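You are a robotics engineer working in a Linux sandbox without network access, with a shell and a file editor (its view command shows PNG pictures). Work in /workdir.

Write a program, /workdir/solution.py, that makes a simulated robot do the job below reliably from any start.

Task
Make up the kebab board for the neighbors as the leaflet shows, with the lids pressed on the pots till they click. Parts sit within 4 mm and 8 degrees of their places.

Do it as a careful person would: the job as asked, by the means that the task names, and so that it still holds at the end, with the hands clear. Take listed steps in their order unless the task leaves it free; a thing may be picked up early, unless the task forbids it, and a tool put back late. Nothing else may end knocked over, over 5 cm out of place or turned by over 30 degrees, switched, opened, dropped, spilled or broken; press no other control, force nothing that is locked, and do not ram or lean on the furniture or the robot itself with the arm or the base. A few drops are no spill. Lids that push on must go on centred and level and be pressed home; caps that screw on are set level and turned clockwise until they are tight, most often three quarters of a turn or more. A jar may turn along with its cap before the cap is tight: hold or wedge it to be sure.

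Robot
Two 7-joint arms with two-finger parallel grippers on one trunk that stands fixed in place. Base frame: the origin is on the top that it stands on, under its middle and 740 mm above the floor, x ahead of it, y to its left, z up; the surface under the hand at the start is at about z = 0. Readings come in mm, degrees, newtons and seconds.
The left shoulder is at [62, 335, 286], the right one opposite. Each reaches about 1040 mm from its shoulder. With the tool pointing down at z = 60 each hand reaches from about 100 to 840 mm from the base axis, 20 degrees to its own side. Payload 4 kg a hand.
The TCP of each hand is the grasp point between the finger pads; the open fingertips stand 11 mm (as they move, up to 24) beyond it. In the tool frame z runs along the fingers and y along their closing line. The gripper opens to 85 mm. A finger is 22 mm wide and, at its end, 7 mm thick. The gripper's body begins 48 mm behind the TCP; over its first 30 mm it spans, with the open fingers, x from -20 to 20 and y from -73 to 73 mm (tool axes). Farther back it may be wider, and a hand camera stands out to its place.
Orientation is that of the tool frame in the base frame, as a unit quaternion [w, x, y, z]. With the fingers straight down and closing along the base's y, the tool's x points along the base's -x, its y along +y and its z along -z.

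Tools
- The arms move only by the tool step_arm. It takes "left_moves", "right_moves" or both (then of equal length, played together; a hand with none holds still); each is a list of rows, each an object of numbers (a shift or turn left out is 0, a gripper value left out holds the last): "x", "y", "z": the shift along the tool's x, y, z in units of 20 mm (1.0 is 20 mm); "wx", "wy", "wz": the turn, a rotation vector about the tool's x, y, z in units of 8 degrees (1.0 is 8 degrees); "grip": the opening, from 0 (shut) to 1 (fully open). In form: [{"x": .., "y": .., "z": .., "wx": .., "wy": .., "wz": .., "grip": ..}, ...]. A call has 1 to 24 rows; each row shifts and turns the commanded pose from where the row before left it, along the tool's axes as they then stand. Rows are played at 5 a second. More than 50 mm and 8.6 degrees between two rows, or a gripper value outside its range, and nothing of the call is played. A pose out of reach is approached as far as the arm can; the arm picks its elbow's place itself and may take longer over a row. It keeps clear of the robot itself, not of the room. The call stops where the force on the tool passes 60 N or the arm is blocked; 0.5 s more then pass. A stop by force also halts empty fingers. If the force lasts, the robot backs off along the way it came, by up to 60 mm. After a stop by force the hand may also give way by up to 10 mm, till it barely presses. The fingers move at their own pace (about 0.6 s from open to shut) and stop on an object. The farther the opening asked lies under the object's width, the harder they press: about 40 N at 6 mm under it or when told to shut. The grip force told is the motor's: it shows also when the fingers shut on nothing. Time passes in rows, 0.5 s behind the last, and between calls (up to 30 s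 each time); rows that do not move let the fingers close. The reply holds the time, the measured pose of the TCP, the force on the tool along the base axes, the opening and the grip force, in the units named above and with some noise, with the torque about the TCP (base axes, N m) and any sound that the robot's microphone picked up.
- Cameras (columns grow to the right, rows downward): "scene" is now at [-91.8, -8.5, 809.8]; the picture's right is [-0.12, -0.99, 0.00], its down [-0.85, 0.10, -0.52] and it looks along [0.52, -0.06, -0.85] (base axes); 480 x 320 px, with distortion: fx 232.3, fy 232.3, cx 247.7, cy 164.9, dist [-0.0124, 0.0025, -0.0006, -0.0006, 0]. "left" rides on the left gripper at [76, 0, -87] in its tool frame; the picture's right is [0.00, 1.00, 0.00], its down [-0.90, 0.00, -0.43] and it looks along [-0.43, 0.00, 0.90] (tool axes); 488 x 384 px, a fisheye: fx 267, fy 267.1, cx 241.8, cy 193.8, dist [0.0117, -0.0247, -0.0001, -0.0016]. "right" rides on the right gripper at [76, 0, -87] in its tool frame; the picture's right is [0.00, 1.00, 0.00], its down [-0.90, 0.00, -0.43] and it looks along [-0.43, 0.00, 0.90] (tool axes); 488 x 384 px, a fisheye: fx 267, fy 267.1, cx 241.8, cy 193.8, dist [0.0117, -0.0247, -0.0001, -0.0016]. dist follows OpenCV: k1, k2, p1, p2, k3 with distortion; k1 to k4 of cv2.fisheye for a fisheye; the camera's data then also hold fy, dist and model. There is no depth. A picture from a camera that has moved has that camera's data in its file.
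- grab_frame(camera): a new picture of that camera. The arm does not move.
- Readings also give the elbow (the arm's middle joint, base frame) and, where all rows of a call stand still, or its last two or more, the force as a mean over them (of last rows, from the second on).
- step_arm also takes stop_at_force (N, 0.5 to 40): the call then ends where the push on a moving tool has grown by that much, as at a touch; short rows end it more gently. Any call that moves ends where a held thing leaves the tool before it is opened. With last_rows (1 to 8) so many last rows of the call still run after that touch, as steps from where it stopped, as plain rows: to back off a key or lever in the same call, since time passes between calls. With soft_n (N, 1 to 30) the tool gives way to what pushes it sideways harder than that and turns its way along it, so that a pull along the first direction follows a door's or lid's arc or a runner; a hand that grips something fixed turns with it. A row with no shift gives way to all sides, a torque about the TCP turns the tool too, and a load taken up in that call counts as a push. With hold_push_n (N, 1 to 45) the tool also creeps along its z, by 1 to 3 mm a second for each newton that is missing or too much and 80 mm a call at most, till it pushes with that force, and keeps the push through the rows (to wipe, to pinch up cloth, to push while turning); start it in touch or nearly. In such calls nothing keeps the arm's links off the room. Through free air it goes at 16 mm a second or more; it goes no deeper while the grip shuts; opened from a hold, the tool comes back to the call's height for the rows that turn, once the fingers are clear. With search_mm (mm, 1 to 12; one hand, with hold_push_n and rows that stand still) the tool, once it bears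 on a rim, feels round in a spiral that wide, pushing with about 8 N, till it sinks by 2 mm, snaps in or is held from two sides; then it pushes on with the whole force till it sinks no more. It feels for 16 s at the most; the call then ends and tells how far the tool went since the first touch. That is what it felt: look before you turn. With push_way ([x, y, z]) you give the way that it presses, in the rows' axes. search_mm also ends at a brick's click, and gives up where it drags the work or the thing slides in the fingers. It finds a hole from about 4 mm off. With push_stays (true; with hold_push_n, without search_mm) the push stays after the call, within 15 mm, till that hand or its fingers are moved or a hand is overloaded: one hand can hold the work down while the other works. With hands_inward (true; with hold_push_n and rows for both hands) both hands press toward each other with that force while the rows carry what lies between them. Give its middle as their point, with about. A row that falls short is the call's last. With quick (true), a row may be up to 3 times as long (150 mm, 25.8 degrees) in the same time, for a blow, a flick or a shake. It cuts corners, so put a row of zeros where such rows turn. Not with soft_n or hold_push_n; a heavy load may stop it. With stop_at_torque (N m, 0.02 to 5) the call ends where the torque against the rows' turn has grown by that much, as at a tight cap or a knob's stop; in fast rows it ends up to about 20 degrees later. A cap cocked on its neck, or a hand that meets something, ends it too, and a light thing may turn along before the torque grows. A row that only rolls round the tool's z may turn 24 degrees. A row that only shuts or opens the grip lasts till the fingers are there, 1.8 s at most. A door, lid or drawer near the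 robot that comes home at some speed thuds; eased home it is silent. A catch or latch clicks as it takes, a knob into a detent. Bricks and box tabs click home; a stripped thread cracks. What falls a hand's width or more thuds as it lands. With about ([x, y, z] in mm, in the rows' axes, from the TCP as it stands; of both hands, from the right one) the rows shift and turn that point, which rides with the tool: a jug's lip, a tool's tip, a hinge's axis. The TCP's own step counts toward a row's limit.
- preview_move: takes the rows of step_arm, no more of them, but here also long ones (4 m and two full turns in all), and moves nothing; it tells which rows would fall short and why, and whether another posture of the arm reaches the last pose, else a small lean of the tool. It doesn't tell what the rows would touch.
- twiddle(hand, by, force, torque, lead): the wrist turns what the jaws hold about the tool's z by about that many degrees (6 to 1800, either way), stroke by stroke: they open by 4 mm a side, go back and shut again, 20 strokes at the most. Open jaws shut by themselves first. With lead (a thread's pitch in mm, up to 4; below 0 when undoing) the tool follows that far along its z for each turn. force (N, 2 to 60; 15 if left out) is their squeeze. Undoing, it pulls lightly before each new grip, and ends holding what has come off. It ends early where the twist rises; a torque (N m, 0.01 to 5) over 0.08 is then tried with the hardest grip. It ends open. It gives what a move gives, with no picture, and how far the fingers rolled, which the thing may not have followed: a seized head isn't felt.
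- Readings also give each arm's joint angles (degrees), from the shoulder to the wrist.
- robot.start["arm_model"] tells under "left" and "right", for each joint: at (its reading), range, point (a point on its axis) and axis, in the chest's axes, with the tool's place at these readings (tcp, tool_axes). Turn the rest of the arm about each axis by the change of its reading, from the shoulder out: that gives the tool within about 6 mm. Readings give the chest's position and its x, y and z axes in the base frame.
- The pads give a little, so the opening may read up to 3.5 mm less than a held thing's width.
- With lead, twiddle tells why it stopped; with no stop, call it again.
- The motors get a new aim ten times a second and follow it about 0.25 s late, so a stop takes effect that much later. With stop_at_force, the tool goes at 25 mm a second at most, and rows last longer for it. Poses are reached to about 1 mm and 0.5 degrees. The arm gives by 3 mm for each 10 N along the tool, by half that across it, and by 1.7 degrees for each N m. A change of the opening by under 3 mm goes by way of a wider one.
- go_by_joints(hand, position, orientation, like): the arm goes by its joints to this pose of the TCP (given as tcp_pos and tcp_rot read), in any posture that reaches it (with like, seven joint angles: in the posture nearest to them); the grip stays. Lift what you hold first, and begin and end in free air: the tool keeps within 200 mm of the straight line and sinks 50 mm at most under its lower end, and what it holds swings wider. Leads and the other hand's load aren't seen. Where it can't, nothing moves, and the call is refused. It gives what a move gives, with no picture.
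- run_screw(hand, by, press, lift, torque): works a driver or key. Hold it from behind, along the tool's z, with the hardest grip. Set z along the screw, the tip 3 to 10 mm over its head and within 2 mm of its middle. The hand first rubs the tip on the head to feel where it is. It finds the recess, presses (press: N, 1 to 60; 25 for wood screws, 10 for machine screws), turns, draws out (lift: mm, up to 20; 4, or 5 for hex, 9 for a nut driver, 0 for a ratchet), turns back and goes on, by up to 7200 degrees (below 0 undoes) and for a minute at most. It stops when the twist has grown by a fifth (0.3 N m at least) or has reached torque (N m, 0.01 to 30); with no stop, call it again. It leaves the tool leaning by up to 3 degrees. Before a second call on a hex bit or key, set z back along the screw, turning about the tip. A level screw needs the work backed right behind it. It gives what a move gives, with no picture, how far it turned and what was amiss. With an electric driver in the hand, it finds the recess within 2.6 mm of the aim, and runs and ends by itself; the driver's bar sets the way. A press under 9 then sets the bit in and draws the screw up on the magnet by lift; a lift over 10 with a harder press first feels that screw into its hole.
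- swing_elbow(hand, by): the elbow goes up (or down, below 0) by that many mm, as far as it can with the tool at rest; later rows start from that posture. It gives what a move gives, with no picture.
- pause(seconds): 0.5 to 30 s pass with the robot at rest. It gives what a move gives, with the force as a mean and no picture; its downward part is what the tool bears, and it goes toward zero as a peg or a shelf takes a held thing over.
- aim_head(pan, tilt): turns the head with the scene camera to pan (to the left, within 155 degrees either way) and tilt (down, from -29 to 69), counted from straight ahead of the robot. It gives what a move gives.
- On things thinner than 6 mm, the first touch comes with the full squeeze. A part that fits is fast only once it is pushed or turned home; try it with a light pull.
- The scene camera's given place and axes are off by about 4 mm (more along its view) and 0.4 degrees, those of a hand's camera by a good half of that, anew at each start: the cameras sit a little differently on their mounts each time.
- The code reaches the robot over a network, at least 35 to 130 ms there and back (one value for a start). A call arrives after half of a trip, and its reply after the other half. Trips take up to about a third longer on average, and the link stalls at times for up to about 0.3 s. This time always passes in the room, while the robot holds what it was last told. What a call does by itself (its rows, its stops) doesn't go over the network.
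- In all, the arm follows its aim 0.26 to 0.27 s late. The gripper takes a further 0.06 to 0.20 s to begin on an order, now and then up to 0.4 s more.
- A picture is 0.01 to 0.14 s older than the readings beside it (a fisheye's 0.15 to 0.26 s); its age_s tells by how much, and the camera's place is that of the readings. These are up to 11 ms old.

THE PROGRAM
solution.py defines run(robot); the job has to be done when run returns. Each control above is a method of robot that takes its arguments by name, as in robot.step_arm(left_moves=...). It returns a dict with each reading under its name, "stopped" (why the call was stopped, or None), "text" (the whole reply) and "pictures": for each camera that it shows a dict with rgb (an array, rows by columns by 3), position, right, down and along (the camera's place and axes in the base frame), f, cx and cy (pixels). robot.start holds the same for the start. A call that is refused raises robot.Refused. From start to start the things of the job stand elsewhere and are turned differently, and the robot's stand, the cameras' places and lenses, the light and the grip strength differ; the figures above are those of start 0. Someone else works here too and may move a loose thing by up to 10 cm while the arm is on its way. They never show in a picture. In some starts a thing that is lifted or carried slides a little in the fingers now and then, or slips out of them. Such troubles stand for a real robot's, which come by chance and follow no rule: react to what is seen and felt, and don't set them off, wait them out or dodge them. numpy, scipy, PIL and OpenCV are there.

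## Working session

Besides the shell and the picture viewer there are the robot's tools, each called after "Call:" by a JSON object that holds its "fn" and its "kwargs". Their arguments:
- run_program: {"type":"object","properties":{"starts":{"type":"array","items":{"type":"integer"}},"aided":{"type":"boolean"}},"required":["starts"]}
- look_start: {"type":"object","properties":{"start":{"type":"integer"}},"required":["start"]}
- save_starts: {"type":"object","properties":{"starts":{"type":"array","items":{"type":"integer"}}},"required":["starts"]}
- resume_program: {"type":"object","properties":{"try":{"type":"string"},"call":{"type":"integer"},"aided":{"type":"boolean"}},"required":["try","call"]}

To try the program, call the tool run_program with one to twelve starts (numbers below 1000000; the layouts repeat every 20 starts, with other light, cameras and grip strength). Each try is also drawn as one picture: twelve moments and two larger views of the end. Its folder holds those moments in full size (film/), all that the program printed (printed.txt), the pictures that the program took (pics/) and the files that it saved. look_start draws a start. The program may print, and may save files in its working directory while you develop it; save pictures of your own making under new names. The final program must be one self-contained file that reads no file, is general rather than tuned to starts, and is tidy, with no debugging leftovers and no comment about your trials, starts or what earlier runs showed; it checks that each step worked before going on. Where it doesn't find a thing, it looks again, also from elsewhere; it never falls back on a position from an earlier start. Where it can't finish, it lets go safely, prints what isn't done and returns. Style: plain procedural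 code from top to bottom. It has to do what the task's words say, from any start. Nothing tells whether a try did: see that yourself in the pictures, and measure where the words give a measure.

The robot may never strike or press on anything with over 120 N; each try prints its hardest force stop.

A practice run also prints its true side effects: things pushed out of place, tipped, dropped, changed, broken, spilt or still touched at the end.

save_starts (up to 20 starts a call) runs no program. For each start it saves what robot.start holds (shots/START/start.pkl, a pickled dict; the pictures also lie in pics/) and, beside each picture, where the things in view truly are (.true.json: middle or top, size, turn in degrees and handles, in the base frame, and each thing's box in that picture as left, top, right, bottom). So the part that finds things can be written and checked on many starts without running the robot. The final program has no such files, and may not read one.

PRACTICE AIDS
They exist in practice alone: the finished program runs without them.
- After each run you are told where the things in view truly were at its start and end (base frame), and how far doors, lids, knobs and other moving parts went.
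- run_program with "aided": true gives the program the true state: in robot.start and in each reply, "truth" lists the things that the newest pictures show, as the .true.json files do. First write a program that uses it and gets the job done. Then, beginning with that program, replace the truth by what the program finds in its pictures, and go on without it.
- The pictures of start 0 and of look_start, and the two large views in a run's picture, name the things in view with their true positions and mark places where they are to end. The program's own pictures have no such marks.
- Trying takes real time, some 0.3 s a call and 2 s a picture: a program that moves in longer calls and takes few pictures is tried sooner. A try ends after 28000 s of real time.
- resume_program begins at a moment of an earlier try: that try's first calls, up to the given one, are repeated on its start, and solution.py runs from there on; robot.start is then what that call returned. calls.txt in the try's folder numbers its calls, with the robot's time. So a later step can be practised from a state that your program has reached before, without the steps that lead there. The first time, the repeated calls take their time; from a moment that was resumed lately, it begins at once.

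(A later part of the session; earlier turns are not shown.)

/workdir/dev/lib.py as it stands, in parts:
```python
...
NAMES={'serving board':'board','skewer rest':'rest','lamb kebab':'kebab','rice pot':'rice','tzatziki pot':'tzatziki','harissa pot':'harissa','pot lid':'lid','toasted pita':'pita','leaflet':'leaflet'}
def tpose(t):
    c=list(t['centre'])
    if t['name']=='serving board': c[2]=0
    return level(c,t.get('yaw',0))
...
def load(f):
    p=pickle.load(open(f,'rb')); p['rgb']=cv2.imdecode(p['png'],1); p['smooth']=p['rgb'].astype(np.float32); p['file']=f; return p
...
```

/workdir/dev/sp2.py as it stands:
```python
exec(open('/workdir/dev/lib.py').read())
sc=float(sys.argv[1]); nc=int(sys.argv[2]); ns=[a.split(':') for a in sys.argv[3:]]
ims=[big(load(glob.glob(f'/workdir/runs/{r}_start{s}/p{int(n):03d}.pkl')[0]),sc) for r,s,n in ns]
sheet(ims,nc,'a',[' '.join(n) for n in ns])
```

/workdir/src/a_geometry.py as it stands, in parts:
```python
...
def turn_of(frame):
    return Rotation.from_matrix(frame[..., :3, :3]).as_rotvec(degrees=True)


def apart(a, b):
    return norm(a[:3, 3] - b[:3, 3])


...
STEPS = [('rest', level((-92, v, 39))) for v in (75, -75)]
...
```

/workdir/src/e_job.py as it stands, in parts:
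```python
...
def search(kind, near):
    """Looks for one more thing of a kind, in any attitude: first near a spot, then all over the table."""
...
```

Call:
{"fn": "run_program", "kwargs": {"starts": [28,29,30,31,32,33,34,35,36,37,38,39], "aided": true}}

```text
start 28: the program ran to its end; ended at 1016 s after 561 calls; force stops 0; side effects: none; picture: runs/019_start28/film.png
truly, at the start (base frame, mm): serving board middle [316.0, 98.0, 14.0], turned -90.0 degrees; skewer rest middle [530.0, 426.0, 31.0], turned -87.0 degrees; skewer rest middle [570.0, 428.0, 31.0], turned -87.0 degrees; lamb kebab middle [284.0, 557.0, 17.0], turned -5.0 degrees; lamb kebab middle [281.0, 504.0, 17.0], turned -4.0 degrees; lamb kebab middle [278.0, 451.0, 17.0], turned -2.0 degrees; lamb kebab middle [276.0, 398.0, 17.0], turned -1.0 degrees; rice pot middle [202.0, -184.0, 21.0], turned 45.0 degrees; toasted pita middle [458.0, -210.0, 47.0], turned -86.0 degrees; tzatziki pot middle [369.0, -379.0, 21.0], turned -63.0 degrees; toasted pita middle [464.0, -310.0, 47.0], turned -86.0 degrees; harissa pot middle [292.0, -183.0, 21.0], turned 42.0 degrees; toasted pita middle [471.0, -410.0, 47.0], turned -86.0 degrees; pot lid middle [187.0, -362.0, 5.0], turned 134.0 degrees; pot lid middle [349.0, -276.0, 5.0], turned 11.0 degrees; pot lid middle [599.0, -279.0, 5.0], turned -9.0 degrees
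truly, at the end (base frame, mm): serving board middle [316.0, 98.0, 14.0], turned -90.0 degrees; skewer rest middle [242.0, 190.0, 39.0], turned 90.0 degrees; skewer rest middle [392.0, 189.0, 39.0], turned -90.0 degrees; lamb kebab middle [317.0, 164.0, 56.0], turned 0.0 degrees; lamb kebab middle [317.0, 214.0, 56.0], turned 0.0 degrees; lamb kebab middle [317.0, 114.0, 56.0], turned 0.0 degrees; lamb kebab middle [317.0, 264.0, 56.0], turned 0.0 degrees; rice pot middle [245.0, 38.0, 40.0], turned 5.0 degrees; toasted pita middle [389.0, -55.0, 47.0], turned -90.0 degrees; tzatziki pot middle [317.0, 37.0, 40.0], turned -10.0 degrees; toasted pita middle [316.0, -55.0, 47.0], turned -90.0 degrees; harissa pot middle [388.0, 38.0, 40.0], turned 13.0 degrees; toasted pita middle [245.0, -55.0, 47.0], turned -90.0 degrees; pot lid middle [317.0, 37.0, 59.0], turned 71.0 degrees; pot lid middle [245.0, 38.0, 59.0], turned 123.0 degrees; pot lid middle [388.0, 38.0, 59.0], turned 50.0 degrees
The kebab board is made up.

start 29: the program ran to its end; ended at 963 s after 545 calls; force stops 0; side effects: none; picture: runs/019_start29/film.png
truly, at the start (base frame, mm): serving board middle [345.0, -10.0, 14.0], turned -87.0 degrees; skewer rest middle [569.0, 343.0, 31.0], turned -97.0 degrees; skewer rest middle [609.0, 338.0, 31.0], turned -97.0 degrees; lamb kebab middle [335.0, 412.0, 17.0], turned -2.0 degrees; lamb kebab middle [335.0, 359.0, 17.0], turned -1.0 degrees; lamb kebab middle [273.0, 291.0, 17.0], turned 178.0 degrees; lamb kebab middle [387.0, 486.0, 13.0], turned 168.0 degrees; rice pot middle [302.0, -489.0, 21.0], turned -88.0 degrees; toasted pita middle [496.0, -324.0, 47.0], turned -88.0 degrees; tzatziki pot middle [388.0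, -410.0, 21.0], turned 47.0 degrees; toasted pita middle [500.0, -424.0, 47.0], turned -88.0 degrees; harissa pot middle [358.0, -306.0, 21.0], turned 127.0 degrees; toasted pita middle [504.0, -524.0, 47.0], turned -88.0 degrees; pot lid middle [140.0, -234.0, 5.0], turned 108.0 degrees; pot lid middle [225.0, -404.0, 5.0], turned 169.0 degrees; pot lid middle [627.0, -400.0, 5.0], turned 131.0 degrees
truly, at the end (base frame, mm): serving board middle [345.0, -10.0, 14.0], turned -87.0 degrees; skewer rest middle [416.0, 85.0, 39.0], turned -87.0 degrees; skewer rest middle [266.0, 78.0, 39.0], turned -87.0 degrees; lamb kebab middle [343.0, 56.0, 56.0], turned 3.0 degrees; lamb kebab middle [341.0, 106.0, 56.0], turned 3.0 degrees; lamb kebab middle [338.0, 156.0, 56.0], turned 3.0 degrees; lamb kebab middle [345.0, 6.0, 56.0], turned 3.0 degrees; rice pot middle [277.0, -72.0, 40.0], turned 77.0 degrees; toasted pita middle [424.0, -159.0, 47.0], turned -87.0 degrees; tzatziki pot middle [347.0, -71.0, 40.0], turned 150.0 degrees; toasted pita middle [352.0, -162.0, 47.0], turned -87.0 degrees; harissa pot middle [421.0, -67.0, 40.0], turned 114.0 degrees; toasted pita middle [281.0, -166.0, 47.0], turned -87.0 degrees; pot lid middle [421.0, -67.0, 59.0], turned 126.0 degrees; pot lid middle [347.0, -71.0, 59.0], turned 154.0 degrees; pot lid middle [277.0, -72.0, 59.0], turned 170.0 degrees
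The kebab board is made up.

start 30: the program ran to its end; ended at 852 s after 533 calls; force stops 0; side effects: none; picture: runs/019_start30/film.png
truly, at the start (base frame, mm): serving board middle [330.0, 84.0, 14.0], turned -89.0 degrees; skewer rest middle [517.0, 443.0, 31.0], turned -98.0 degrees; skewer rest middle [556.0, 437.0, 31.0], turned -98.0 degrees; lamb kebab middle [280.0, 534.0, 17.0], turned -6.0 degrees; lamb kebab middle [323.0, 467.0, 17.0], turned -11.0 degrees; lamb kebab middle [313.0, 415.0, 17.0], turned -10.0 degrees; lamb kebab middle [303.0, 363.0, 17.0], turned -8.0 degrees; rice pot middle [565.0, -285.0, 21.0], turned -79.0 degrees; toasted pita middle [452.0, -200.0, 47.0], turned -86.0 degrees; tzatziki pot middle [203.0, -358.0, 21.0], turned -176.0 degrees; toasted pita middle [459.0, -300.0, 47.0], turned -86.0 degrees; harissa pot middle [133.0, -217.0, 21.0], turned -144.0 degrees; toasted pita middle [467.0, -400.0, 47.0], turned -86.0 degrees; pot lid middle [309.0, -409.0, 5.0], turned -55.0 degrees; pot lid middle [244.0, -220.0, 5.0], turned 7.0 degrees; pot lid middle [343.0, -217.0, 5.0], turned 5.0 degrees
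truly, at the end (base frame, mm): serving board middle [330.0, 84.0, 14.0], turned -89.0 degrees; skewer rest middle [404.0, 177.0, 39.0], turned -89.0 degrees; skewer rest middle [254.0, 174.0, 39.0], turned -89.0 degrees; lamb kebab middle [331.0, 101.0, 56.0], turned 1.0 degrees; lamb kebab middle [330.0, 151.0, 56.0], turned 1.0 degrees; lamb kebab middle [328.0, 201.0, 56.0], turned 1.0 degrees; lamb kebab middle [327.0, 251.0, 56.0], turned 1.0 degrees; rice pot middle [260.0, 22.0, 40.0], turned -20.0 degrees; toasted pita middle [406.0, -67.0, 47.0], turned -89.0 degrees; tzatziki pot middle [332.0, 24.0, 40.0], turned 124.0 degrees; toasted pita middle [334.0, -69.0, 47.0], turned -89.0 degrees; harissa pot middle [405.0, 25.0, 40.0], turned -127.0 degrees; toasted pita middle [261.0, -69.0, 47.0], turned 91.0 degrees; pot lid middle [405.0, 25.0, 59.0], turned -18.0 degrees; pot lid middle [260.0, 22.0, 59.0], turned -21.0 degrees; pot lid middle [332.0, 24.0, 59.0], turned -33.0 degrees
The kebab board is made up.

start 31: the program ran to its end; ended at 931 s after 529 calls; force stops 0; side effects: none; picture: runs/019_start31/film.png
truly, at the start (base frame, mm): serving board middle [283.0, -207.0, 14.0], turned 99.0 degrees; skewer rest middle [505.0, 180.0, 31.0], turned -90.0 degrees; skewer rest middle [545.0, 180.0, 31.0], turned -90.0 degrees; lamb kebab middle [429.0, 334.0, 13.0], turned 2.0 degrees; lamb kebab middle [286.0, 206.0, 17.0], turned -180.0 degrees; lamb kebab middle [317.0, 124.0, 17.0], turned 2.0 degrees; lamb kebab middle [318.0, 71.0, 17.0], turned 3.0 degrees; rice pot middle [377.0, -574.0, 21.0], turned -45.0 degrees; toasted pita middle [470.0, -440.0, 47.0], turned -90.0 degrees; tzatziki pot middle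 [169.0, -545.0, 21.0], turned -131.0 degrees; toasted pita middle [470.0, -540.0, 47.0], turned -90.0 degrees; harissa pot middle [260.0, -521.0, 21.0], turned 63.0 degrees; toasted pita middle [470.0, -640.0, 47.0], turned -90.0 degrees; pot lid middle [592.0, -499.0, 5.0], turned -178.0 degrees; pot lid middle [559.0, -639.0, 5.0], turned 174.0 degrees; pot lid middle [353.0, -679.0, 5.0], turned -20.0 degrees
truly, at the end (base frame, mm): serving board middle [283.0, -207.0, 14.0], turned 99.0 degrees; skewer rest middle [373.0, -286.0, 39.0], turned -81.0 degrees; skewer rest middle [224.0, -310.0, 39.0], turned -81.0 degrees; lamb kebab middle [294.0, -273.0, 56.0], turned -171.0 degrees; lamb kebab middle [310.0, -372.0, 56.0], turned -171.0 degrees; lamb kebab middle [304.0, -322.0, 56.0], turned -171.0 degrees; lamb kebab middle [286.0, -224.0, 56.0], turned -171.0 degrees; rice pot middle [344.0, -137.0, 40.0], turned 58.0 degrees; toasted pita middle [188.0, -68.0, 47.0], turned 99.0 degrees; tzatziki pot middle [273.0, -148.0, 40.0], turned -89.0 degrees; toasted pita middle [259.0, -58.0, 47.0], turned -81.0 degrees; harissa pot middle [202.0, -160.0, 40.0], turned 168.0 degrees; toasted pita middle [331.0, -46.0, 47.0], turned -81.0 degrees; pot lid middle [202.0, -160.0, 59.0], turned -10.0 degrees; pot lid middle [273.0, -148.0, 59.0], turned -136.0 degrees; pot lid middle [344.0, -137.0, 59.0], turned 37.0 degrees
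The kebab board is made up.

start 32: the program ran to its end; ended at 903 s after 517 calls; force stops 0; side effects: none; picture: runs/019_start32/film.png
truly, at the start (base frame, mm): serving board middle [348.0, 79.0, 14.0], turned -93.0 degrees; skewer rest middle [511.0, 486.0, 31.0], turned -110.0 degrees; skewer rest middle [549.0, 473.0, 31.0], turned -110.0 degrees; lamb kebab middle [318.0, 571.0, 17.0], turned 170.0 degrees; lamb kebab middle [302.0, 505.0, 17.0], turned 1.0 degrees; lamb kebab middle [303.0, 452.0, 17.0], turned 2.0 degrees; lamb kebab middle [305.0, 399.0, 17.0], turned 4.0 degrees; rice pot middle [351.0, -288.0, 21.0], turned -70.0 degrees; toasted pita middle [536.0, -209.0, 47.0], turned -105.0 degrees; tzatziki pot middle [321.0, -399.0, 21.0], turned 39.0 degrees; toasted pita middle [510.0, -305.0, 47.0], turned -105.0 degrees; harissa pot middle [146.0, -231.0, 21.0], turned -129.0 degrees; toasted pita middle [483.0, -401.0, 47.0], turned -105.0 degrees; pot lid middle [170.0, -134.0, 5.0], turned 15.0 degrees; pot lid middle [216.0, -361.0, 5.0], turned -77.0 degrees; pot lid middle [252.0, -234.0, 5.0], turned 98.0 degrees
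truly, at the end (base frame, mm): serving board middle [348.0, 79.0, 14.0], turned -93.0 degrees; skewer rest middle [428.0, 167.0, 39.0], turned -93.0 degrees; skewer rest middle [278.0, 175.0, 39.0], turned 87.0 degrees; lamb kebab middle [353.0, 146.0, 56.0], turned -3.0 degrees; lamb kebab middle [355.0, 196.0, 56.0], turned -3.0 degrees; lamb kebab middle [357.0, 246.0, 56.0], turned -3.0 degrees; lamb kebab middle [350.0, 96.0, 56.0], turned -3.0 degrees; rice pot middle [273.0, 24.0, 40.0], turned -73.0 degrees; toasted pita middle [411.0, -77.0, 47.0], turned -93.0 degrees; tzatziki pot middle [344.0, 19.0, 40.0], turned 37.0 degrees; toasted pita middle [340.0, -73.0, 47.0], turned -93.0 degrees; harissa pot middle [418.0, 14.0, 40.0], turned -69.0 degrees; toasted pita middle [268.0, -68.0, 47.0], turned 87.0 degrees; pot lid middle [273.0, 24.0, 59.0], turned 37.0 degrees; pot lid middle [418.0, 14.0, 59.0], turned -112.0 degrees; pot lid middle [344.0, 19.0, 59.0], turned 127.0 degrees
The kebab board is made up.

start 33: the program ran to its end; ended at 858 s after 498 calls; force stops 0; side effects: none; picture: runs/019_start33/film.png
truly, at the start (base frame, mm): serving board middle [299.0, -33.0, 14.0], turned -91.0 degrees; skewer rest middle [568.0, 323.0, 31.0], turned -71.0 degrees; skewer rest middle [606.0, 337.0, 31.0], turned -71.0 degrees; lamb kebab middle [331.0, 474.0, 13.0], turned 169.0 degrees; lamb kebab middle [273.0, 366.0, 17.0], turned -13.0 degrees; lamb kebab middle [261.0, 314.0, 17.0], turned -12.0 degrees; lamb kebab middle [250.0, 263.0, 17.0], turned -11.0 degrees; rice pot middle [270.0, -534.0, 21.0], turned 146.0 degrees; toasted pita middle [472.0, -309.0, 47.0], turned -88.0 degrees; tzatziki pot middle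 [239.0, -396.0, 21.0], turned -68.0 degrees; toasted pita middle [476.0, -409.0, 47.0], turned -88.0 degrees; harissa pot middle [575.0, -319.0, 21.0], turned 117.0 degrees; toasted pita middle [480.0, -509.0, 47.0], turned -88.0 degrees; pot lid middle [344.0, -325.0, 5.0], turned -125.0 degrees; pot lid middle [365.0, -440.0, 5.0], turned -81.0 degrees; pot lid middle [223.0, -307.0, 5.0], turned 4.0 degrees
truly, at the end (base frame, mm): serving board middle [299.0, -33.0, 14.0], turned -91.0 degrees; skewer rest middle [375.0, 58.0, 39.0], turned -91.0 degrees; skewer rest middle [226.0, 60.0, 39.0], turned 89.0 degrees; lamb kebab middle [299.0, -16.0, 56.0], turned -1.0 degrees; lamb kebab middle [302.0, 134.0, 56.0], turned -1.0 degrees; lamb kebab middle [302.0, 84.0, 56.0], turned -1.0 degrees; lamb kebab middle [301.0, 34.0, 56.0], turned -1.0 degrees; rice pot middle [227.0, -91.0, 40.0], turned -118.0 degrees; toasted pita middle [297.0, -185.0, 47.0], turned 89.0 degrees; tzatziki pot middle [299.0, -93.0, 40.0], turned -72.0 degrees; toasted pita middle [369.0, -186.0, 47.0], turned -91.0 degrees; harissa pot middle [371.0, -94.0, 40.0], turned 142.0 degrees; toasted pita middle [226.0, -185.0, 47.0], turned -91.0 degrees; pot lid middle [299.0, -93.0, 59.0], turned -113.0 degrees; pot lid middle [227.0, -91.0, 59.0], turned -56.0 degrees; pot lid middle [371.0, -94.0, 59.0], turned -19.0 degrees
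The kebab board is made up.

start 34: the program ran to its end; ended at 1088 s after 641 calls; force stops 0; side effects: none; picture: runs/019_start34/film.png
truly, at the start (base frame, mm): serving board middle [274.0, 35.0, 14.0], turned -87.0 degrees; skewer rest middle [471.0, 420.0, 31.0], turned -99.0 degrees; skewer rest middle [511.0, 414.0, 31.0], turned -99.0 degrees; lamb kebab middle [213.0, 501.0, 17.0], turned 9.0 degrees; lamb kebab middle [247.0, 431.0, 17.0], turned 3.0 degrees; lamb kebab middle [251.0, 378.0, 17.0], turned 5.0 degrees; lamb kebab middle [255.0, 326.0, 17.0], turned 6.0 degrees; rice pot middle [321.0, -488.0, 21.0], turned 24.0 degrees; toasted pita middle [429.0, -260.0, 47.0], turned -85.0 degrees; tzatziki pot middle [625.0, -380.0, 21.0], turned 101.0 degrees; toasted pita middle [438.0, -359.0, 47.0], turned -85.0 degrees; harissa pot middle [322.0, -225.0, 21.0], turned 65.0 degrees; toasted pita middle [446.0, -459.0, 47.0], turned -85.0 degrees; pot lid middle [196.0, -374.0, 5.0], turned 180.0 degrees; pot lid middle [293.0, -319.0, 5.0], turned -115.0 degrees; pot lid middle [65.0, -162.0, 5.0], turned 89.0 degrees
truly, at the end (base frame, mm): serving board middle [274.0, 35.0, 14.0], turned -87.0 degrees; skewer rest middle [194.0, 123.0, 39.0], turned -87.0 degrees; skewer rest middle [344.0, 131.0, 39.0], turned -87.0 degrees; lamb kebab middle [265.0, 202.0, 56.0], turned 3.0 degrees; lamb kebab middle [268.0, 152.0, 56.0], turned 3.0 degrees; lamb kebab middle [271.0, 102.0, 56.0], turned 3.0 degrees; lamb kebab middle [273.0, 52.0, 56.0], turned 3.0 degrees; rice pot middle [206.0, -28.0, 40.0], turned -156.0 degrees; toasted pita middle [355.0, -113.0, 47.0], turned -87.0 degrees; tzatziki pot middle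 [277.0, -23.0, 40.0], turned 111.0 degrees; toasted pita middle [283.0, -116.0, 47.0], turned 93.0 degrees; harissa pot middle [350.0, -21.0, 40.0], turned 59.0 degrees; toasted pita middle [212.0, -121.0, 47.0], turned -87.0 degrees; pot lid middle [350.0, -21.0, 59.0], turned 136.0 degrees; pot lid middle [206.0, -28.0, 59.0], turned -121.0 degrees; pot lid middle [277.0, -23.0, 59.0], turned 125.0 degrees
The kebab board is made up.

start 35: the program ran to its end; ended at 838 s after 484 calls; force stops 0; side effects: none; picture: runs/019_start35/film.png
truly, at the start (base frame, mm): serving board middle [299.0, -231.0, 14.0], turned -91.0 degrees; skewer rest middle [526.0, 134.0, 31.0], turned -97.0 degrees; skewer rest middle [566.0, 129.0, 31.0], turned -97.0 degrees; lamb kebab middle [307.0, 295.0, 13.0], turned -176.0 degrees; lamb kebab middle [227.0, 144.0, 17.0], turned -2.0 degrees; lamb kebab middle [225.0, 91.0, 17.0], turned -1.0 degrees; lamb kebab middle [223.0, 38.0, 17.0], turned 1.0 degrees; rice pot middle [130.0, -666.0, 21.0], turned -157.0 degrees; toasted pita middle [466.0, -529.0, 47.0], turned -87.0 degrees; tzatziki pot middle [366.0, -719.0, 21.0], turned -83.0 degrees; toasted pita middle [470.0, -629.0, 47.0], turned -87.0 degrees; harissa pot middle [347.0, -597.0, 21.0], turned -76.0 degrees; toasted pita middle [475.0, -729.0, 47.0], turned -87.0 degrees; pot lid middle [127.0, -459.0, 5.0], turned 77.0 degrees; pot lid middle [589.0, -682.0, 5.0], turned 50.0 degrees; pot lid middle [377.0, -499.0, 5.0], turned 72.0 degrees
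truly, at the end (base frame, mm): serving board middle [299.0, -231.0, 14.0], turned -91.0 degrees; skewer rest middle [376.0, -140.0, 39.0], turned -91.0 degrees; skewer rest middle [225.0, -138.0, 39.0], turned 89.0 degrees; lamb kebab middle [301.0, -64.0, 56.0], turned -1.0 degrees; lamb kebab middle [300.0, -114.0, 56.0], turned -1.0 degrees; lamb kebab middle [302.0, -164.0, 56.0], turned -1.0 degrees; lamb kebab middle [300.0, -214.0, 56.0], turned -1.0 degrees; rice pot middle [226.0, -290.0, 40.0], turned -154.0 degrees; toasted pita middle [295.0, -384.0, 47.0], turned -91.0 degrees; tzatziki pot middle [297.0, -290.0, 40.0], turned -51.0 degrees; toasted pita middle [369.0, -385.0, 47.0], turned -91.0 degrees; harissa pot middle [370.0, -291.0, 40.0], turned -1.0 degrees; toasted pita middle [224.0, -382.0, 47.0], turned 89.0 degrees; pot lid middle [370.0, -291.0, 59.0], turned 95.0 degrees; pot lid middle [297.0, -290.0, 59.0], turned 170.0 degrees; pot lid middle [226.0, -290.0, 59.0], turned 171.0 degrees
The kebab board is made up.

start 36: the program ran to its end; ended at 964 s after 546 calls; force stops 0; side effects: none; picture: runs/019_start36/film.png
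truly, at the start (base frame, mm): serving board middle [328.0, -115.0, 14.0], turned -84.0 degrees; skewer rest middle [449.0, 263.0, 31.0], turned -105.0 degrees; skewer rest middle [488.0, 253.0, 31.0], turned -105.0 degrees; lamb kebab middle [251.0, 348.0, 17.0], turned 3.0 degrees; lamb kebab middle [256.0, 295.0, 17.0], turned 5.0 degrees; lamb kebab middle [260.0, 242.0, 17.0], turned 6.0 degrees; lamb kebab middle [265.0, 190.0, 17.0], turned 8.0 degrees; rice pot middle [556.0, -429.0, 21.0], turned 4.0 degrees; toasted pita middle [481.0, -414.0, 47.0], turned -92.0 degrees; tzatziki pot middle [246.0, -563.0, 21.0], turned 117.0 degrees; toasted pita middle [478.0, -514.0, 47.0], turned -92.0 degrees; harissa pot middle [168.0, -386.0, 21.0], turned -86.0 degrees; toasted pita middle [474.0, -614.0, 47.0], turned -92.0 degrees; pot lid middle [367.0, -494.0, 5.0], turned -83.0 degrees; pot lid middle [140.0, -486.0, 5.0], turned 122.0 degrees; pot lid middle [318.0, -388.0, 5.0], turned -170.0 degrees
truly, at the end (base frame, mm): serving board middle [328.0, -115.0, 14.0], turned -84.0 degrees; skewer rest middle [393.0, -15.0, 39.0], turned -84.0 degrees; skewer rest middle [244.0, -32.0, 39.0], turned -84.0 degrees; lamb kebab middle [311.0, 51.0, 56.0], turned 6.0 degrees; lamb kebab middle [317.0, 2.0, 56.0], turned 6.0 degrees; lamb kebab middle [321.0, -48.0, 56.0], turned 6.0 degrees; lamb kebab middle [326.0, -98.0, 56.0], turned 6.0 degrees; rice pot middle [263.0, -183.0, 40.0], turned -175.0 degrees; toasted pita middle [345.0, -267.0, 47.0], turned -84.0 degrees; tzatziki pot middle [335.0, -175.0, 40.0], turned -135.0 degrees; toasted pita middle [274.0, -273.0, 47.0], turned 96.0 degrees; harissa pot middle [408.0, -166.0, 40.0], turned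 -78.0 degrees; toasted pita middle [416.0, -259.0, 47.0], turned -84.0 degrees; pot lid middle [335.0, -175.0, 59.0], turned -61.0 degrees; pot lid middle [408.0, -166.0, 59.0], turned 144.0 degrees; pot lid middle [263.0, -183.0, 59.0], turned 145.0 degrees
The kebab board is made up.

start 37: the program ran to its end; ended at 1307 s after 713 calls; force stops 0; side effects: none; picture: runs/019_start37/film.png
truly, at the start (base frame, mm): serving board middle [340.0, -20.0, 14.0], turned -90.0 degrees; skewer rest middle [504.0, 381.0, 31.0], turned -86.0 degrees; skewer rest middle [544.0, 384.0, 31.0], turned -86.0 degrees; lamb kebab middle [312.0, 483.0, 14.0], turned -15.0 degrees; lamb kebab middle [316.0, 367.0, 17.0], turned -12.0 degrees; lamb kebab middle [306.0, 315.0, 17.0], turned -11.0 degrees; lamb kebab middle [295.0, 263.0, 17.0], turned -9.0 degrees; rice pot middle [150.0, -442.0, 21.0], turned -13.0 degrees; toasted pita middle [541.0, -315.0, 47.0], turned -102.0 degrees; tzatziki pot middle [188.0, -536.0, 21.0], turned -156.0 degrees; toasted pita middle [520.0, -413.0, 47.0], turned -102.0 degrees; harissa pot middle [172.0, -203.0, 21.0], turned -26.0 degrees; toasted pita middle [500.0, -511.0, 47.0], turned -102.0 degrees; pot lid middle [388.0, -472.0, 5.0], turned -74.0 degrees; pot lid middle [328.0, -380.0, 5.0], turned 92.0 degrees; pot lid middle [335.0, -285.0, 5.0], turned -109.0 degrees
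truly, at the end (base frame, mm): serving board middle [340.0, -20.0, 14.0], turned -90.0 degrees; skewer rest middle [415.0, 72.0, 39.0], turned -90.0 degrees; skewer rest middle [266.0, 72.0, 39.0], turned -90.0 degrees; lamb kebab middle [340.0, 147.0, 56.0], turned 0.0 degrees; lamb kebab middle [340.0, -3.0, 56.0], turned 0.0 degrees; lamb kebab middle [340.0, 47.0, 56.0], turned 0.0 degrees; lamb kebab middle [340.0, 97.0, 56.0], turned 0.0 degrees; rice pot middle [268.0, -81.0, 40.0], turned -31.0 degrees; toasted pita middle [268.0, -172.0, 47.0], turned 90.0 degrees; tzatziki pot middle [339.0, -80.0, 40.0], turned -141.0 degrees; toasted pita middle [341.0, -172.0, 47.0], turned 90.0 degrees; harissa pot middle [413.0, -79.0, 40.0], turned 14.0 degrees; toasted pita middle [413.0, -172.0, 47.0], turned -90.0 degrees; pot lid middle [413.0, -79.0, 59.0], turned 43.0 degrees; pot lid middle [339.0, -80.0, 59.0], turned 23.0 degrees; pot lid middle [268.0, -81.0, 59.0], turned -112.0 degrees
The kebab board is made up.

start 38: the program ran to its end; ended at 857 s after 499 calls; force stops 0; side effects: none; picture: runs/019_start38/film.png
truly, at the start (base frame, mm): serving board middle [249.0, -73.0, 14.0], turned -85.0 degrees; skewer rest middle [447.0, 270.0, 31.0], turned -88.0 degrees; skewer rest middle [487.0, 271.0, 31.0], turned -88.0 degrees; lamb kebab middle [303.0, 425.0, 14.0], turned -162.0 degrees; lamb kebab middle [274.0, 304.0, 17.0], turned 1.0 degrees; lamb kebab middle [275.0, 251.0, 17.0], turned 2.0 degrees; lamb kebab middle [276.0, 198.0, 17.0], turned 3.0 degrees; rice pot middle [205.0, -461.0, 21.0], turned 131.0 degrees; toasted pita middle [387.0, -396.0, 47.0], turned -89.0 degrees; tzatziki pot middle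 [313.0, -339.0, 21.0], turned 167.0 degrees; toasted pita middle [389.0, -496.0, 47.0], turned -89.0 degrees; harissa pot middle [494.0, -384.0, 21.0], turned 106.0 degrees; toasted pita middle [391.0, -596.0, 47.0], turned -89.0 degrees; pot lid middle [114.0, -556.0, 5.0], turned 172.0 degrees; pot lid middle [535.0, -479.0, 5.0], turned -85.0 degrees; pot lid middle [188.0, -363.0, 5.0], turned -101.0 degrees
truly, at the end (base frame, mm): serving board middle [249.0, -73.0, 14.0], turned -85.0 degrees; skewer rest middle [315.0, 25.0, 39.0], turned -85.0 degrees; skewer rest middle [166.0, 11.0, 39.0], turned -85.0 degrees; lamb kebab middle [233.0, 93.0, 56.0], turned 5.0 degrees; lamb kebab middle [238.0, 43.0, 56.0], turned 5.0 degrees; lamb kebab middle [242.0, -7.0, 56.0], turned 5.0 degrees; lamb kebab middle [248.0, -56.0, 56.0], turned 5.0 degrees; rice pot middle [184.0, -139.0, 40.0], turned 81.0 degrees; toasted pita middle [191.0, -231.0, 47.0], turned -85.0 degrees; tzatziki pot middle [254.0, -132.0, 40.0], turned -166.0 degrees; toasted pita middle [335.0, -217.0, 47.0], turned 95.0 degrees; harissa pot middle [324.0, -126.0, 40.0], turned -152.0 degrees; toasted pita middle [263.0, -225.0, 47.0], turned -85.0 degrees; pot lid middle [254.0, -132.0, 59.0], turned -127.0 degrees; pot lid middle [184.0, -139.0, 59.0], turned 53.0 degrees; pot lid middle [324.0, -126.0, 59.0], turned -135.0 degrees
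The kebab board is made up.

start 39: the program ran to its end; ended at 1045 s after 612 calls; force stops 0; side effects: none; picture: runs/019_start39/film.png
truly, at the start (base frame, mm): serving board middle [313.0, 80.0, 14.0], turned -83.0 degrees; skewer rest middle [572.0, 433.0, 31.0], turned -71.0 degrees; skewer rest middle [610.0, 446.0, 31.0], turned -71.0 degrees; lamb kebab middle [335.0, 512.0, 17.0], turned -2.0 degrees; lamb kebab middle [335.0, 459.0, 17.0], turned -1.0 degrees; lamb kebab middle [347.0, 578.0, 13.0], turned -175.0 degrees; lamb kebab middle [335.0, 353.0, 17.0], turned 2.0 degrees; rice pot middle [285.0, -202.0, 21.0], turned -87.0 degrees; toasted pita middle [473.0, -192.0, 47.0], turned -92.0 degrees; tzatziki pot middle [188.0, -453.0, 21.0], turned -162.0 degrees; toasted pita middle [469.0, -292.0, 47.0], turned -92.0 degrees; harissa pot middle [163.0, -225.0, 21.0], turned 18.0 degrees; toasted pita middle [465.0, -392.0, 47.0], turned -92.0 degrees; pot lid middle [577.0, -287.0, 5.0], turned 33.0 degrees; pot lid middle [386.0, -324.0, 5.0], turned 86.0 degrees; pot lid middle [76.0, -214.0, 5.0], turned 169.0 degrees
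truly, at the end (base frame, mm): serving board middle [313.0, 80.0, 14.0], turned -83.0 degrees; skewer rest middle [376.0, 181.0, 39.0], turned -83.0 degrees; skewer rest middle [227.0, 163.0, 39.0], turned -83.0 degrees; lamb kebab middle [293.0, 246.0, 56.0], turned 7.0 degrees; lamb kebab middle [304.0, 147.0, 56.0], turned 7.0 degrees; lamb kebab middle [312.0, 98.0, 56.0], turned 7.0 degrees; lamb kebab middle [300.0, 197.0, 56.0], turned 7.0 degrees; rice pot middle [250.0, 12.0, 40.0], turned -83.0 degrees; toasted pita middle [260.0, -80.0, 47.0], turned -82.0 degrees; tzatziki pot middle [319.0, 20.0, 40.0], turned 146.0 degrees; toasted pita middle [333.0, -71.0, 47.0], turned -83.0 degrees; harissa pot middle [391.0, 31.0, 40.0], turned 6.0 degrees; toasted pita middle [404.0, -62.0, 47.0], turned -82.0 degrees; pot lid middle [391.0, 31.0, 59.0], turned 86.0 degrees; pot lid middle [250.0, 12.0, 59.0], turned -1.0 degrees; pot lid middle [319.0, 20.0, 59.0], turned -133.0 degrees
The kebab board is made up.
```

```bash
cd /workdir; ls runs/019_start28 | grep -v "^p[0-9]"; cat > dev/chk.py <<'E'
exec(open('/workdir/dev/lib.py').read())
def check(T):
    b=[t for t in T if t['name']=='serving board'][0]; B=tpose(b); worst=(0,''); wa=(0,'')
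    for s,(k,P) in enumerate(STEPS):
        P=B@P; c=[t for t in T if NAMES.get(t['name'])==k]
        if not c: worst=max(worst,(999,k)); continue
        t=min(c,key=lambda t:apart(tpose(t),P)); per=360 if k=='kebab' else 180
        a=abs((t['yaw']-turn_of(P)[2]+per/2)%per-per/2) if k in('rest','kebab','pita') else 0
        if k!='kebab': a=max(a,t.get('tilt',0))
        worst=max(worst,(apart(tpose(t),P),k)); wa=max(wa,(a,k))
    return '%.1f mm %s, %.0f deg %s'%(*worst,*wa)
for d in sorted(glob.glob(f'/workdir/runs/{sys.argv[1]}_*')):
    T={}
    for f in sorted(glob.glob(d+'/p[0-9]*.pkl'))[-6:]:
        for t in pickle.load(open(f,'rb'))['truth']: T[t['name'],tuple(t['centre'])]=t
    log=open(d+'/log.txt').read()
    print(d[-11:],check(list(T.values())),{k:log.count(k) for k in('left the tool','DROPPED','SEARCH','IDENTIFY','DRAG','HAND OVER','pick -> None','grasp -> False','deliver -> False','NOT SITTING','REFUSED','locate board','GAVE UP') if log.count(k)-(k=='locate board')},log.split('\n')[-2][-22:])
E
python3 dev/chk.py 019
```

```text
calls.pkl
calls.txt
film
film.png
log.txt
pics
printed.txt
solution.py
019_start28 1.4 mm tzatziki, 0 deg rest {'SEARCH': 2, 'IDENTIFY': 3, 'pick -> None': 1} end; cpu 140 wall 1449
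019_start29 2.3 mm kebab, 0 deg rest {'left the tool': 1, 'SEARCH': 1, 'IDENTIFY': 2, 'pick -> None': 1, 'grasp -> False': 1} end; cpu 131 wall 1362
019_start30 2.0 mm lid, 0 deg tzatziki {'pick -> None': 1}  end; cpu 98 wall 1233
019_start31 2.8 mm kebab, 0 deg kebab {'IDENTIFY': 1, 'pick -> None': 2, 'grasp -> False': 1} end; cpu 128 wall 1341
019_start32 1.8 mm lid, 0 deg rest {'IDENTIFY': 1, 'pick -> None': 1, 'grasp -> False': 1} end; cpu 105 wall 1270
019_start33 2.0 mm pita, 0 deg rest {}  end; cpu 92 wall 1192
019_start34 2.0 mm pita, 0 deg rest {'left the tool': 1, 'SEARCH': 1, 'IDENTIFY': 2, 'deliver -> False': 1, 'NOT SITTING': 2} end; cpu 128 wall 1526
019_start35 1.8 mm kebab, 0 deg rest {}  end; cpu 90 wall 1192
019_start36 2.4 mm lid, 0 deg tzatziki {'SEARCH': 1, 'IDENTIFY': 1, 'HAND OVER': 1, 'pick -> None': 1, 'REFUSED': 2} end; cpu 122 wall 1386
019_start37 1.4 mm lid, 0 deg rest {'IDENTIFY': 11, 'DRAG': 2, 'pick -> None': 11, 'grasp -> False': 9} end; cpu 227 wall 1777
019_start38 2.0 mm lid, 0 deg rest {}  end; cpu 92 wall 1220
019_start39 1.9 mm lid, 1 deg pita {'SEARCH': 2, 'IDENTIFY': 3, 'HAND OVER': 1, 'pick -> None': 2, 'grasp -> False': 1, 'REFUSED': 3} end; cpu 149 wall 1489
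```

```bash
cd /workdir && cat > dev/odd.py <<'E'
import sys,re,glob
for d in sys.argv[1:]:
  for f in sorted(glob.glob(f'/workdir/runs/{d}/log.txt')):
    blocks=re.split(r'(?m)^(?=\[.*\] STEP )',open(f).read())
    for b in blocks[1:]:
        if re.search('pick -> None|deliver -> False|NOT SITT|left the tool|DROPPED|REFUSED',b):
            print('=====',f.split('/')[-2])
            for l in b.split('\n'):
                if l and not re.search(r'fit (measure|hand_over)|detect|scan missing \{\}|route|snap|search done|pick -> None|fit sits .* n6',l): print(re.sub(r' +',' ',re.sub(r'array\(.*| F \[.*','',l))[:150])
E
python3 dev/odd.py 019_start37 | head -90
```

```text
===== 019_start37
[106 t232 p24] STEP 2 kebab
[106 t232 p24] choose kebab [314. 483. 16.] t0 y-15 e0.72 c0.87 cost 13 left lean 0 w 29 
[113 t250 p26] fit refit kebab n1 q 0.68 v 1.00 moved [-0. -0.3 -0.5 0. 0. -0.1] err [-1. -0. 0.5] tilt 0/34
[115 t254 p26] feel touch [ 0.5 0.5 -36.1] at [311.6 484.5 32.6]
[118 t257 p26] grasp -> False gap 85.1
[127 t273 p29] IDENTIFY kebab [314.4 482.7 15.6] 3 -> ['kebab [312. 483. 14.] t0 y-15 e0.74 c0.82']
[127 t273 p29] choose kebab [314. 365. 14.] t0 y-12 e0.74 c0.84 cost 14 left lean 10 w 29 
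[134 t296 p31] fit refit kebab n1 q 0.67 v 1.00 moved [ 0.3 -0.1 0.2 0. 0. -0. ] err [ 0.2 -0.2 -1.1] tilt 0/0
[136 t300 p31] feel free [ -5.9 1.7 -35. ] at [316.6 365.8 31.1]
[137 t301 p31] grasp -> True gap 29.6
[139 t304 p31] pick -> ('left', 'gap', 29.6, 
[149 t318 p33] lower early -1.6 aside 0 gap 29.6
[152 t321 p33] deliver -> True gap 85.3 [ 360.2 -2.2 178.1 -179.8 10.2] [ 15 40 -47 88 21 69 -65]
[154 t322 p34] fit sits kebab n1 q 0.64 v 0.88 moved [-0.1 0.1 0.1 0. 1. 0.5] err [-0.1 0.3 0.1] tilt 1/2
===== 019_start37
[154 t322 p34] STEP 3 kebab
[154 t322 p34] choose kebab [311. 484. 14.] t0 y-15 e0.72 c0.80 cost 11 left lean 0 w 29 
[161 t340 p36] fit refit kebab n1 q 0.69 v 1.00 moved [ 0.5 -0.1 -0.1 0. 0. -0. ] err [-0.6 -0.2 -0. ] tilt 0/34
[163 t344 p36] feel touch [ -0.3 -0.3 -35.4] at [311.5 482.6 32.5]
[166 t347 p36] grasp -> False gap 85.4
[175 t359 p39] IDENTIFY kebab [311.4 483.7 13.9] 3 -> ['kebab [311. 483. 14.] t0 y-15 e0.74 c0.84']
[175 t359 p39] choose kebab [305. 314. 17.] t0 y-11 e0.73 c0.83 cost 17 left lean 10 w 29 
[182 t381 p41] fit refit kebab n1 q 0.67 v 1.00 moved [ 0.1 -0. -0.1 0. 0. 0. ] err [-0.1 -0.4 -0.5] tilt 0/0
[184 t384 p41] feel free [ -5.9 2.1 -35.7] at [307.6 315.5 30.8]
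[185 t386 p41] grasp -> True gap 29.7
[187 t388 p41] pick -> ('left', 'gap', 29.7, 
[197 t402 p43] lower early -0.1 aside 0 gap 29.7
[200 t406 p43] deliver -> True gap 85.1 [361.4 46.6 179.4 179.8 10.2] [ 6 37 -51 95 22 67 -63]
[202 t407 p44] fit sits kebab n1 q 0.63 v 0.88 moved [-0.2 -0.1 -0.3 -0. 1.1 0.1] err [-0.1 0. -0.3] tilt 1/1
===== 019_start37
[202 t407 p44] STEP 4 kebab
[202 t407 p44] choose kebab [311. 483. 14.] t0 y-15 e0.69 c0.81 cost 10 left lean 0 w 29 
[209 t424 p46] fit refit kebab n1 q 0.70 v 1.00 moved [ 0.3 -0.1 -0.1 0. 0. 0. ] err [-0.8 0. -0.1] tilt 0/34
[211 t427 p46] feel touch [ 0.5 0. -34.9] at [311.8 483.5 32.3]
[214 t430 p46] grasp -> False gap 84.9
[223 t442 p49] IDENTIFY kebab [311.1 483.4 13.7] 3 -> ['kebab [311. 483. 14.] t0 y-15 e0.75 c0.83']
[223 t442 p49] choose kebab [294. 262. 17.] t0 y-9 e0.72 c0.87 cost 19 left lean 10 w 29 
[230 t464 p51] fit refit kebab n1 q 0.66 v 1.00 moved [ 0.3 -0.2 -0.2 0. 0. 0. ] err [ 0.5 -0.2 -0.1] tilt 0/0
[232 t468 p51] feel free [ -6.1 1.6 -35.7] at [296.2 262.2 31.7]
[233 t469 p51] grasp -> True gap 29.8
[235 t471 p51] pick -> ('left', 'gap', 29.8, 
[245 t484 p53] lower early -0.8 aside 0 gap 29.8
[248 t488 p53] deliver -> True gap 85.1 [360.7 96.7 178.2 179.6 9.9] [ -2 35 -54 101 22 65 -59]
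[250 t489 p54] fit sits kebab n1 q 0.62 v 0.87 moved [ 0. 0.3 -0. -0. 1.1 -0.1] err [ 0. 0.5 -0. ] tilt 1/2
===== 019_start37
[250 t489 p54] STEP 5 kebab
[250 t489 p54] choose kebab [311. 484. 14.] t0 y-15 e0.69 c0.83 cost 10 left lean 0 w 29 
[257 t506 p56] fit refit kebab n1 q 0.69 v 1.00 moved [ 0.4 -0.1 -0.1 0. 0. -0.1] err [-0.8 -0.2 0. ] tilt 0/34
[259 t509 p56] feel touch [ 0.3 0.2 -35.8] at [310.8 482.3 32.6]
[262 t512 p56] grasp -> False gap 85.2
[271 t531 p59] IDENTIFY kebab [311.4 483.7 14.1] 3 -> ['kebab [312. 483. 14.] t0 y-15 e0.75 c0.84']
[271 t531 p59] choose kebab [312. 483. 14.] t0 y-15 e0.75 c0.84 cost 66 left lean 0 w 29 
[278 t554 p61] fit refit kebab n1 q 0.70 v 1.00 moved [ 0. 0. -0.3 0. 0. -0. ] err [-0.5 0. 0.6] tilt 0/34
[280 t557 p61] feel touch [ -0. 0.7 -36.1] at [335.8 476.2 32.3]
[283 t561 p61] grasp -> False gap 85.1
[292 t572 p64] IDENTIFY kebab [311.5 482.8 14. ] 3 -> ['kebab [311. 483. 14.] t0 y-15 e0.72 c0.82']
[292 t572 p64] choose kebab [311. 483. 14.] t0 y-15 e0.72 c0.82 cost 73 left lean 0 w 29 
[299 t596 p66] fit refit kebab n1 q 0.69 v 1.00 moved [-0.2 -0.3 -0.2 0. 0. -0.1] err [-1.1 -0.2 -0. ] tilt 0/34
[301 t599 p66] feel touch [ -0.4 -0.2 -36.4] at [311.9 481.8 32.9]
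[304 t602 p66] grasp -> False gap 85.1
[313 t618 p69] IDENTIFY kebab [311.1 482.8 14.3] 3 -> ['kebab [311. 483. 14.] t0 y-15 e0.75 c0.82']
[313 t618 p69] choose kebab [311. 483. 14.] t0 y-15 e0.75 c0.82 cost 38 left lean 20 w 29 
[313 t618 p69] DRAG kebab [311. 483. 14.] t0 y-15 e0.75 c0.82
[317 t635 p69] feel touch [ -5.8 -3.4 -25.1] at [317.7 485.8 52.3]
[321 t643 p69] dragged to [326.4 482.8 28.3]
[330 t656 p72] IDENTIFY kebab [326.4 482.8 28.3] 3 -> ['kebab [323. 481. 14.] t0 y-15 e0.75 c0.83']
[330 t656 p72] choose kebab [323. 481. 14.] t0 y-15 e0.75 c0.83 cost 8 left lean 0 w 29 
[337 t680 p74] fit refit kebab n1 q 0.68 v 1.00 moved [-0.2 -0.2 -0.2 0. 0. 0. ] err [-0.7 0.1 0.2] tilt 0/34
[339 t683 p74] feel touch [ 0.7 0.2 -35.3] at [323.5 481.4 32.3]
[342 t687 p74] grasp -> False gap 85.0
[351 t699 p77] IDENTIFY kebab [322.8 481.1 14.3] 3 -> ['kebab [323. 481. 14.] t0 y-15 e0.75 c0.83']
[351 t699 p77] choose kebab [323. 481. 14.] t0 y-15 e0.75 c0.83 cost 40 left lean 20 w 29 
[358 t724 p79] fit refit kebab n1 q 0.70 v 1.00 moved [ 0.3 -0.1 -0.3 0. 0. 0. ] err [-0.1 -0.1 -0.7] tilt 0/34
[360 t727 p79] feel touch [-11.9 2.7 -32.8] at [327.6 479.4 34.7]
[363 t730 p79] grasp -> False gap 85.2
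[372 t743 p82] IDENTIFY kebab [322.7 481.1 14.2] 3 -> ['kebab [323. 481. 15.] t0 y-15 e0.72 c0.83']
[372 t743 p82] choose kebab [323. 481. 15.] t0 y-15 e0.72 c0.83 cost 66 left lean 0 w 29 
[379 t764 p84] fit refit kebab n1 q 0.70 v 1.00 moved [-0. -0.3 -0.2 0. 0. 0. ] err [-0.1 0.3 0.5] tilt 0/34
[381 t768 p84] feel touch [ 0.1 0.3 -35.4] at [346. 475.2 32.8]
[384 t772 p84] grasp -> False gap 85.0
[393 t783 p87] IDENTIFY kebab [322.6 481.1 14.6] 3 -> ['kebab [323. 481. 14.] t0 y-15 e0.74 c0.83']
[393 t783 p87] choose kebab [323. 481. 14.] t0 y-15 e0.74 c0.83 cost 75 left lean 10 w 29 
[393 t783 p87] DRAG kebab [323. 481. 14.] t0 y-15 e0.74 c0.83
[397 t800 p87] feel touch [ -0. -0. -26.] at [322.9 479.7 50.8]
[401 t808 p87] dragged to [337.8 481.1 28.3]
[410 t824 p90] IDENTIFY kebab [337.8 481.1 28.3] 3 -> ['kebab [336. 483. 14.] t0 y-15 e0.77 c0.82']
[410 t824 p90] choose kebab [336. 483. 14.] t0 y-15 e0.77 c0.82 cost 5 left lean 0 w 29 
[417 t845 p92] fit refit kebab n1 q 0.70 v 1.00 moved [-0.1 -0.3 -0.1 0. 0. 0. ] err [-1.1 -0.1 0.2] tilt 0/34
[419 t848 p92] feel free [ -0.8 -0.9 -36.2] at [333.7 483. 27.2]
```

```bash
cd /workdir && python3 dev/sp2.py 1.5 2 019:37:24 019:37:25 019:37:27 019:37:91; python3 - <<'E'
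exec(open('/workdir/dev/lib.py').read())
L=pickle.load(open('runs/019_start37/calls.pkl','rb'))
for c in L:
    if 112<=c['n']<=118 or 134<=c['n']<=138: print(c['n'],c['stack'][-3:],c['r']['left_tcp_pos'],c['r']['left_finger_gap'],c['r']['left_ft_force'],c['r']['left_torque'],c['ex'])
E
```

```text
112 ['do_step', 'pick', 'grasp'] [311.5, 482.4, 68.5] 37.6 [-0.2, 1.0, 0.3] [-0.02, 0.02, 0.01] []
114 ['steer', 'move', 'play'] [310.5, 482.5, 63.7] 37.6 [-0.5, -1.4, 0.8] [0.08, -0.02, -0.03] []
115 ['shift', 'move', 'play'] [311.6, 484.5, 32.6] 37.6 [0.2, -0.8, 2.4] [-0.08, 0.02, -0.02] ["stopped in row 8 (left hand): the force on the tool changed by as much as was asked; the commanded pose now lies on the row's line, as far along as the tool got"]
116 ['pick', 'grasp', 'set_gap'] [311.6, 484.6, 32.6] 38.1 [0.1, -0.3, 1.2] [-0.06, 0.01, -0.03] []
117 ['withdraw', 'move', 'play'] [309.6, 483.6, 138.7] 37.7 [0.4, -0.4, 0.3] [-0.03, 0.0, 0.03] []
118 ['pick', 'grasp', 'set_gap'] [309.9, 483.6, 138.5] 85.1 [-0.5, -0.3, 0.9] [0.0, -0.03, -0.02] []
135 ['steer', 'move', 'play'] [323.4, 364.8, 65.6] 38.3 [0.0, 0.0, 0.2] [-0.02, -0.04, -0.01] []
136 ['shift', 'move', 'play'] [316.6, 365.8, 31.1] 38.3 [-0.4, -1.3, -0.3] [-0.02, 0.01, 0.02] []
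137 ['pick', 'grasp', 'set_gap'] [316.7, 365.8, 31.2] 29.6 [0.6, -0.1, 0.5] [-0.03, -0.01, 0.02] []
138 ['shift', 'move', 'play'] [317.3, 365.8, 62.0] 29.6 [0.2, -0.4, -1.4] [-0.02, 0.03, 0.0] []
```

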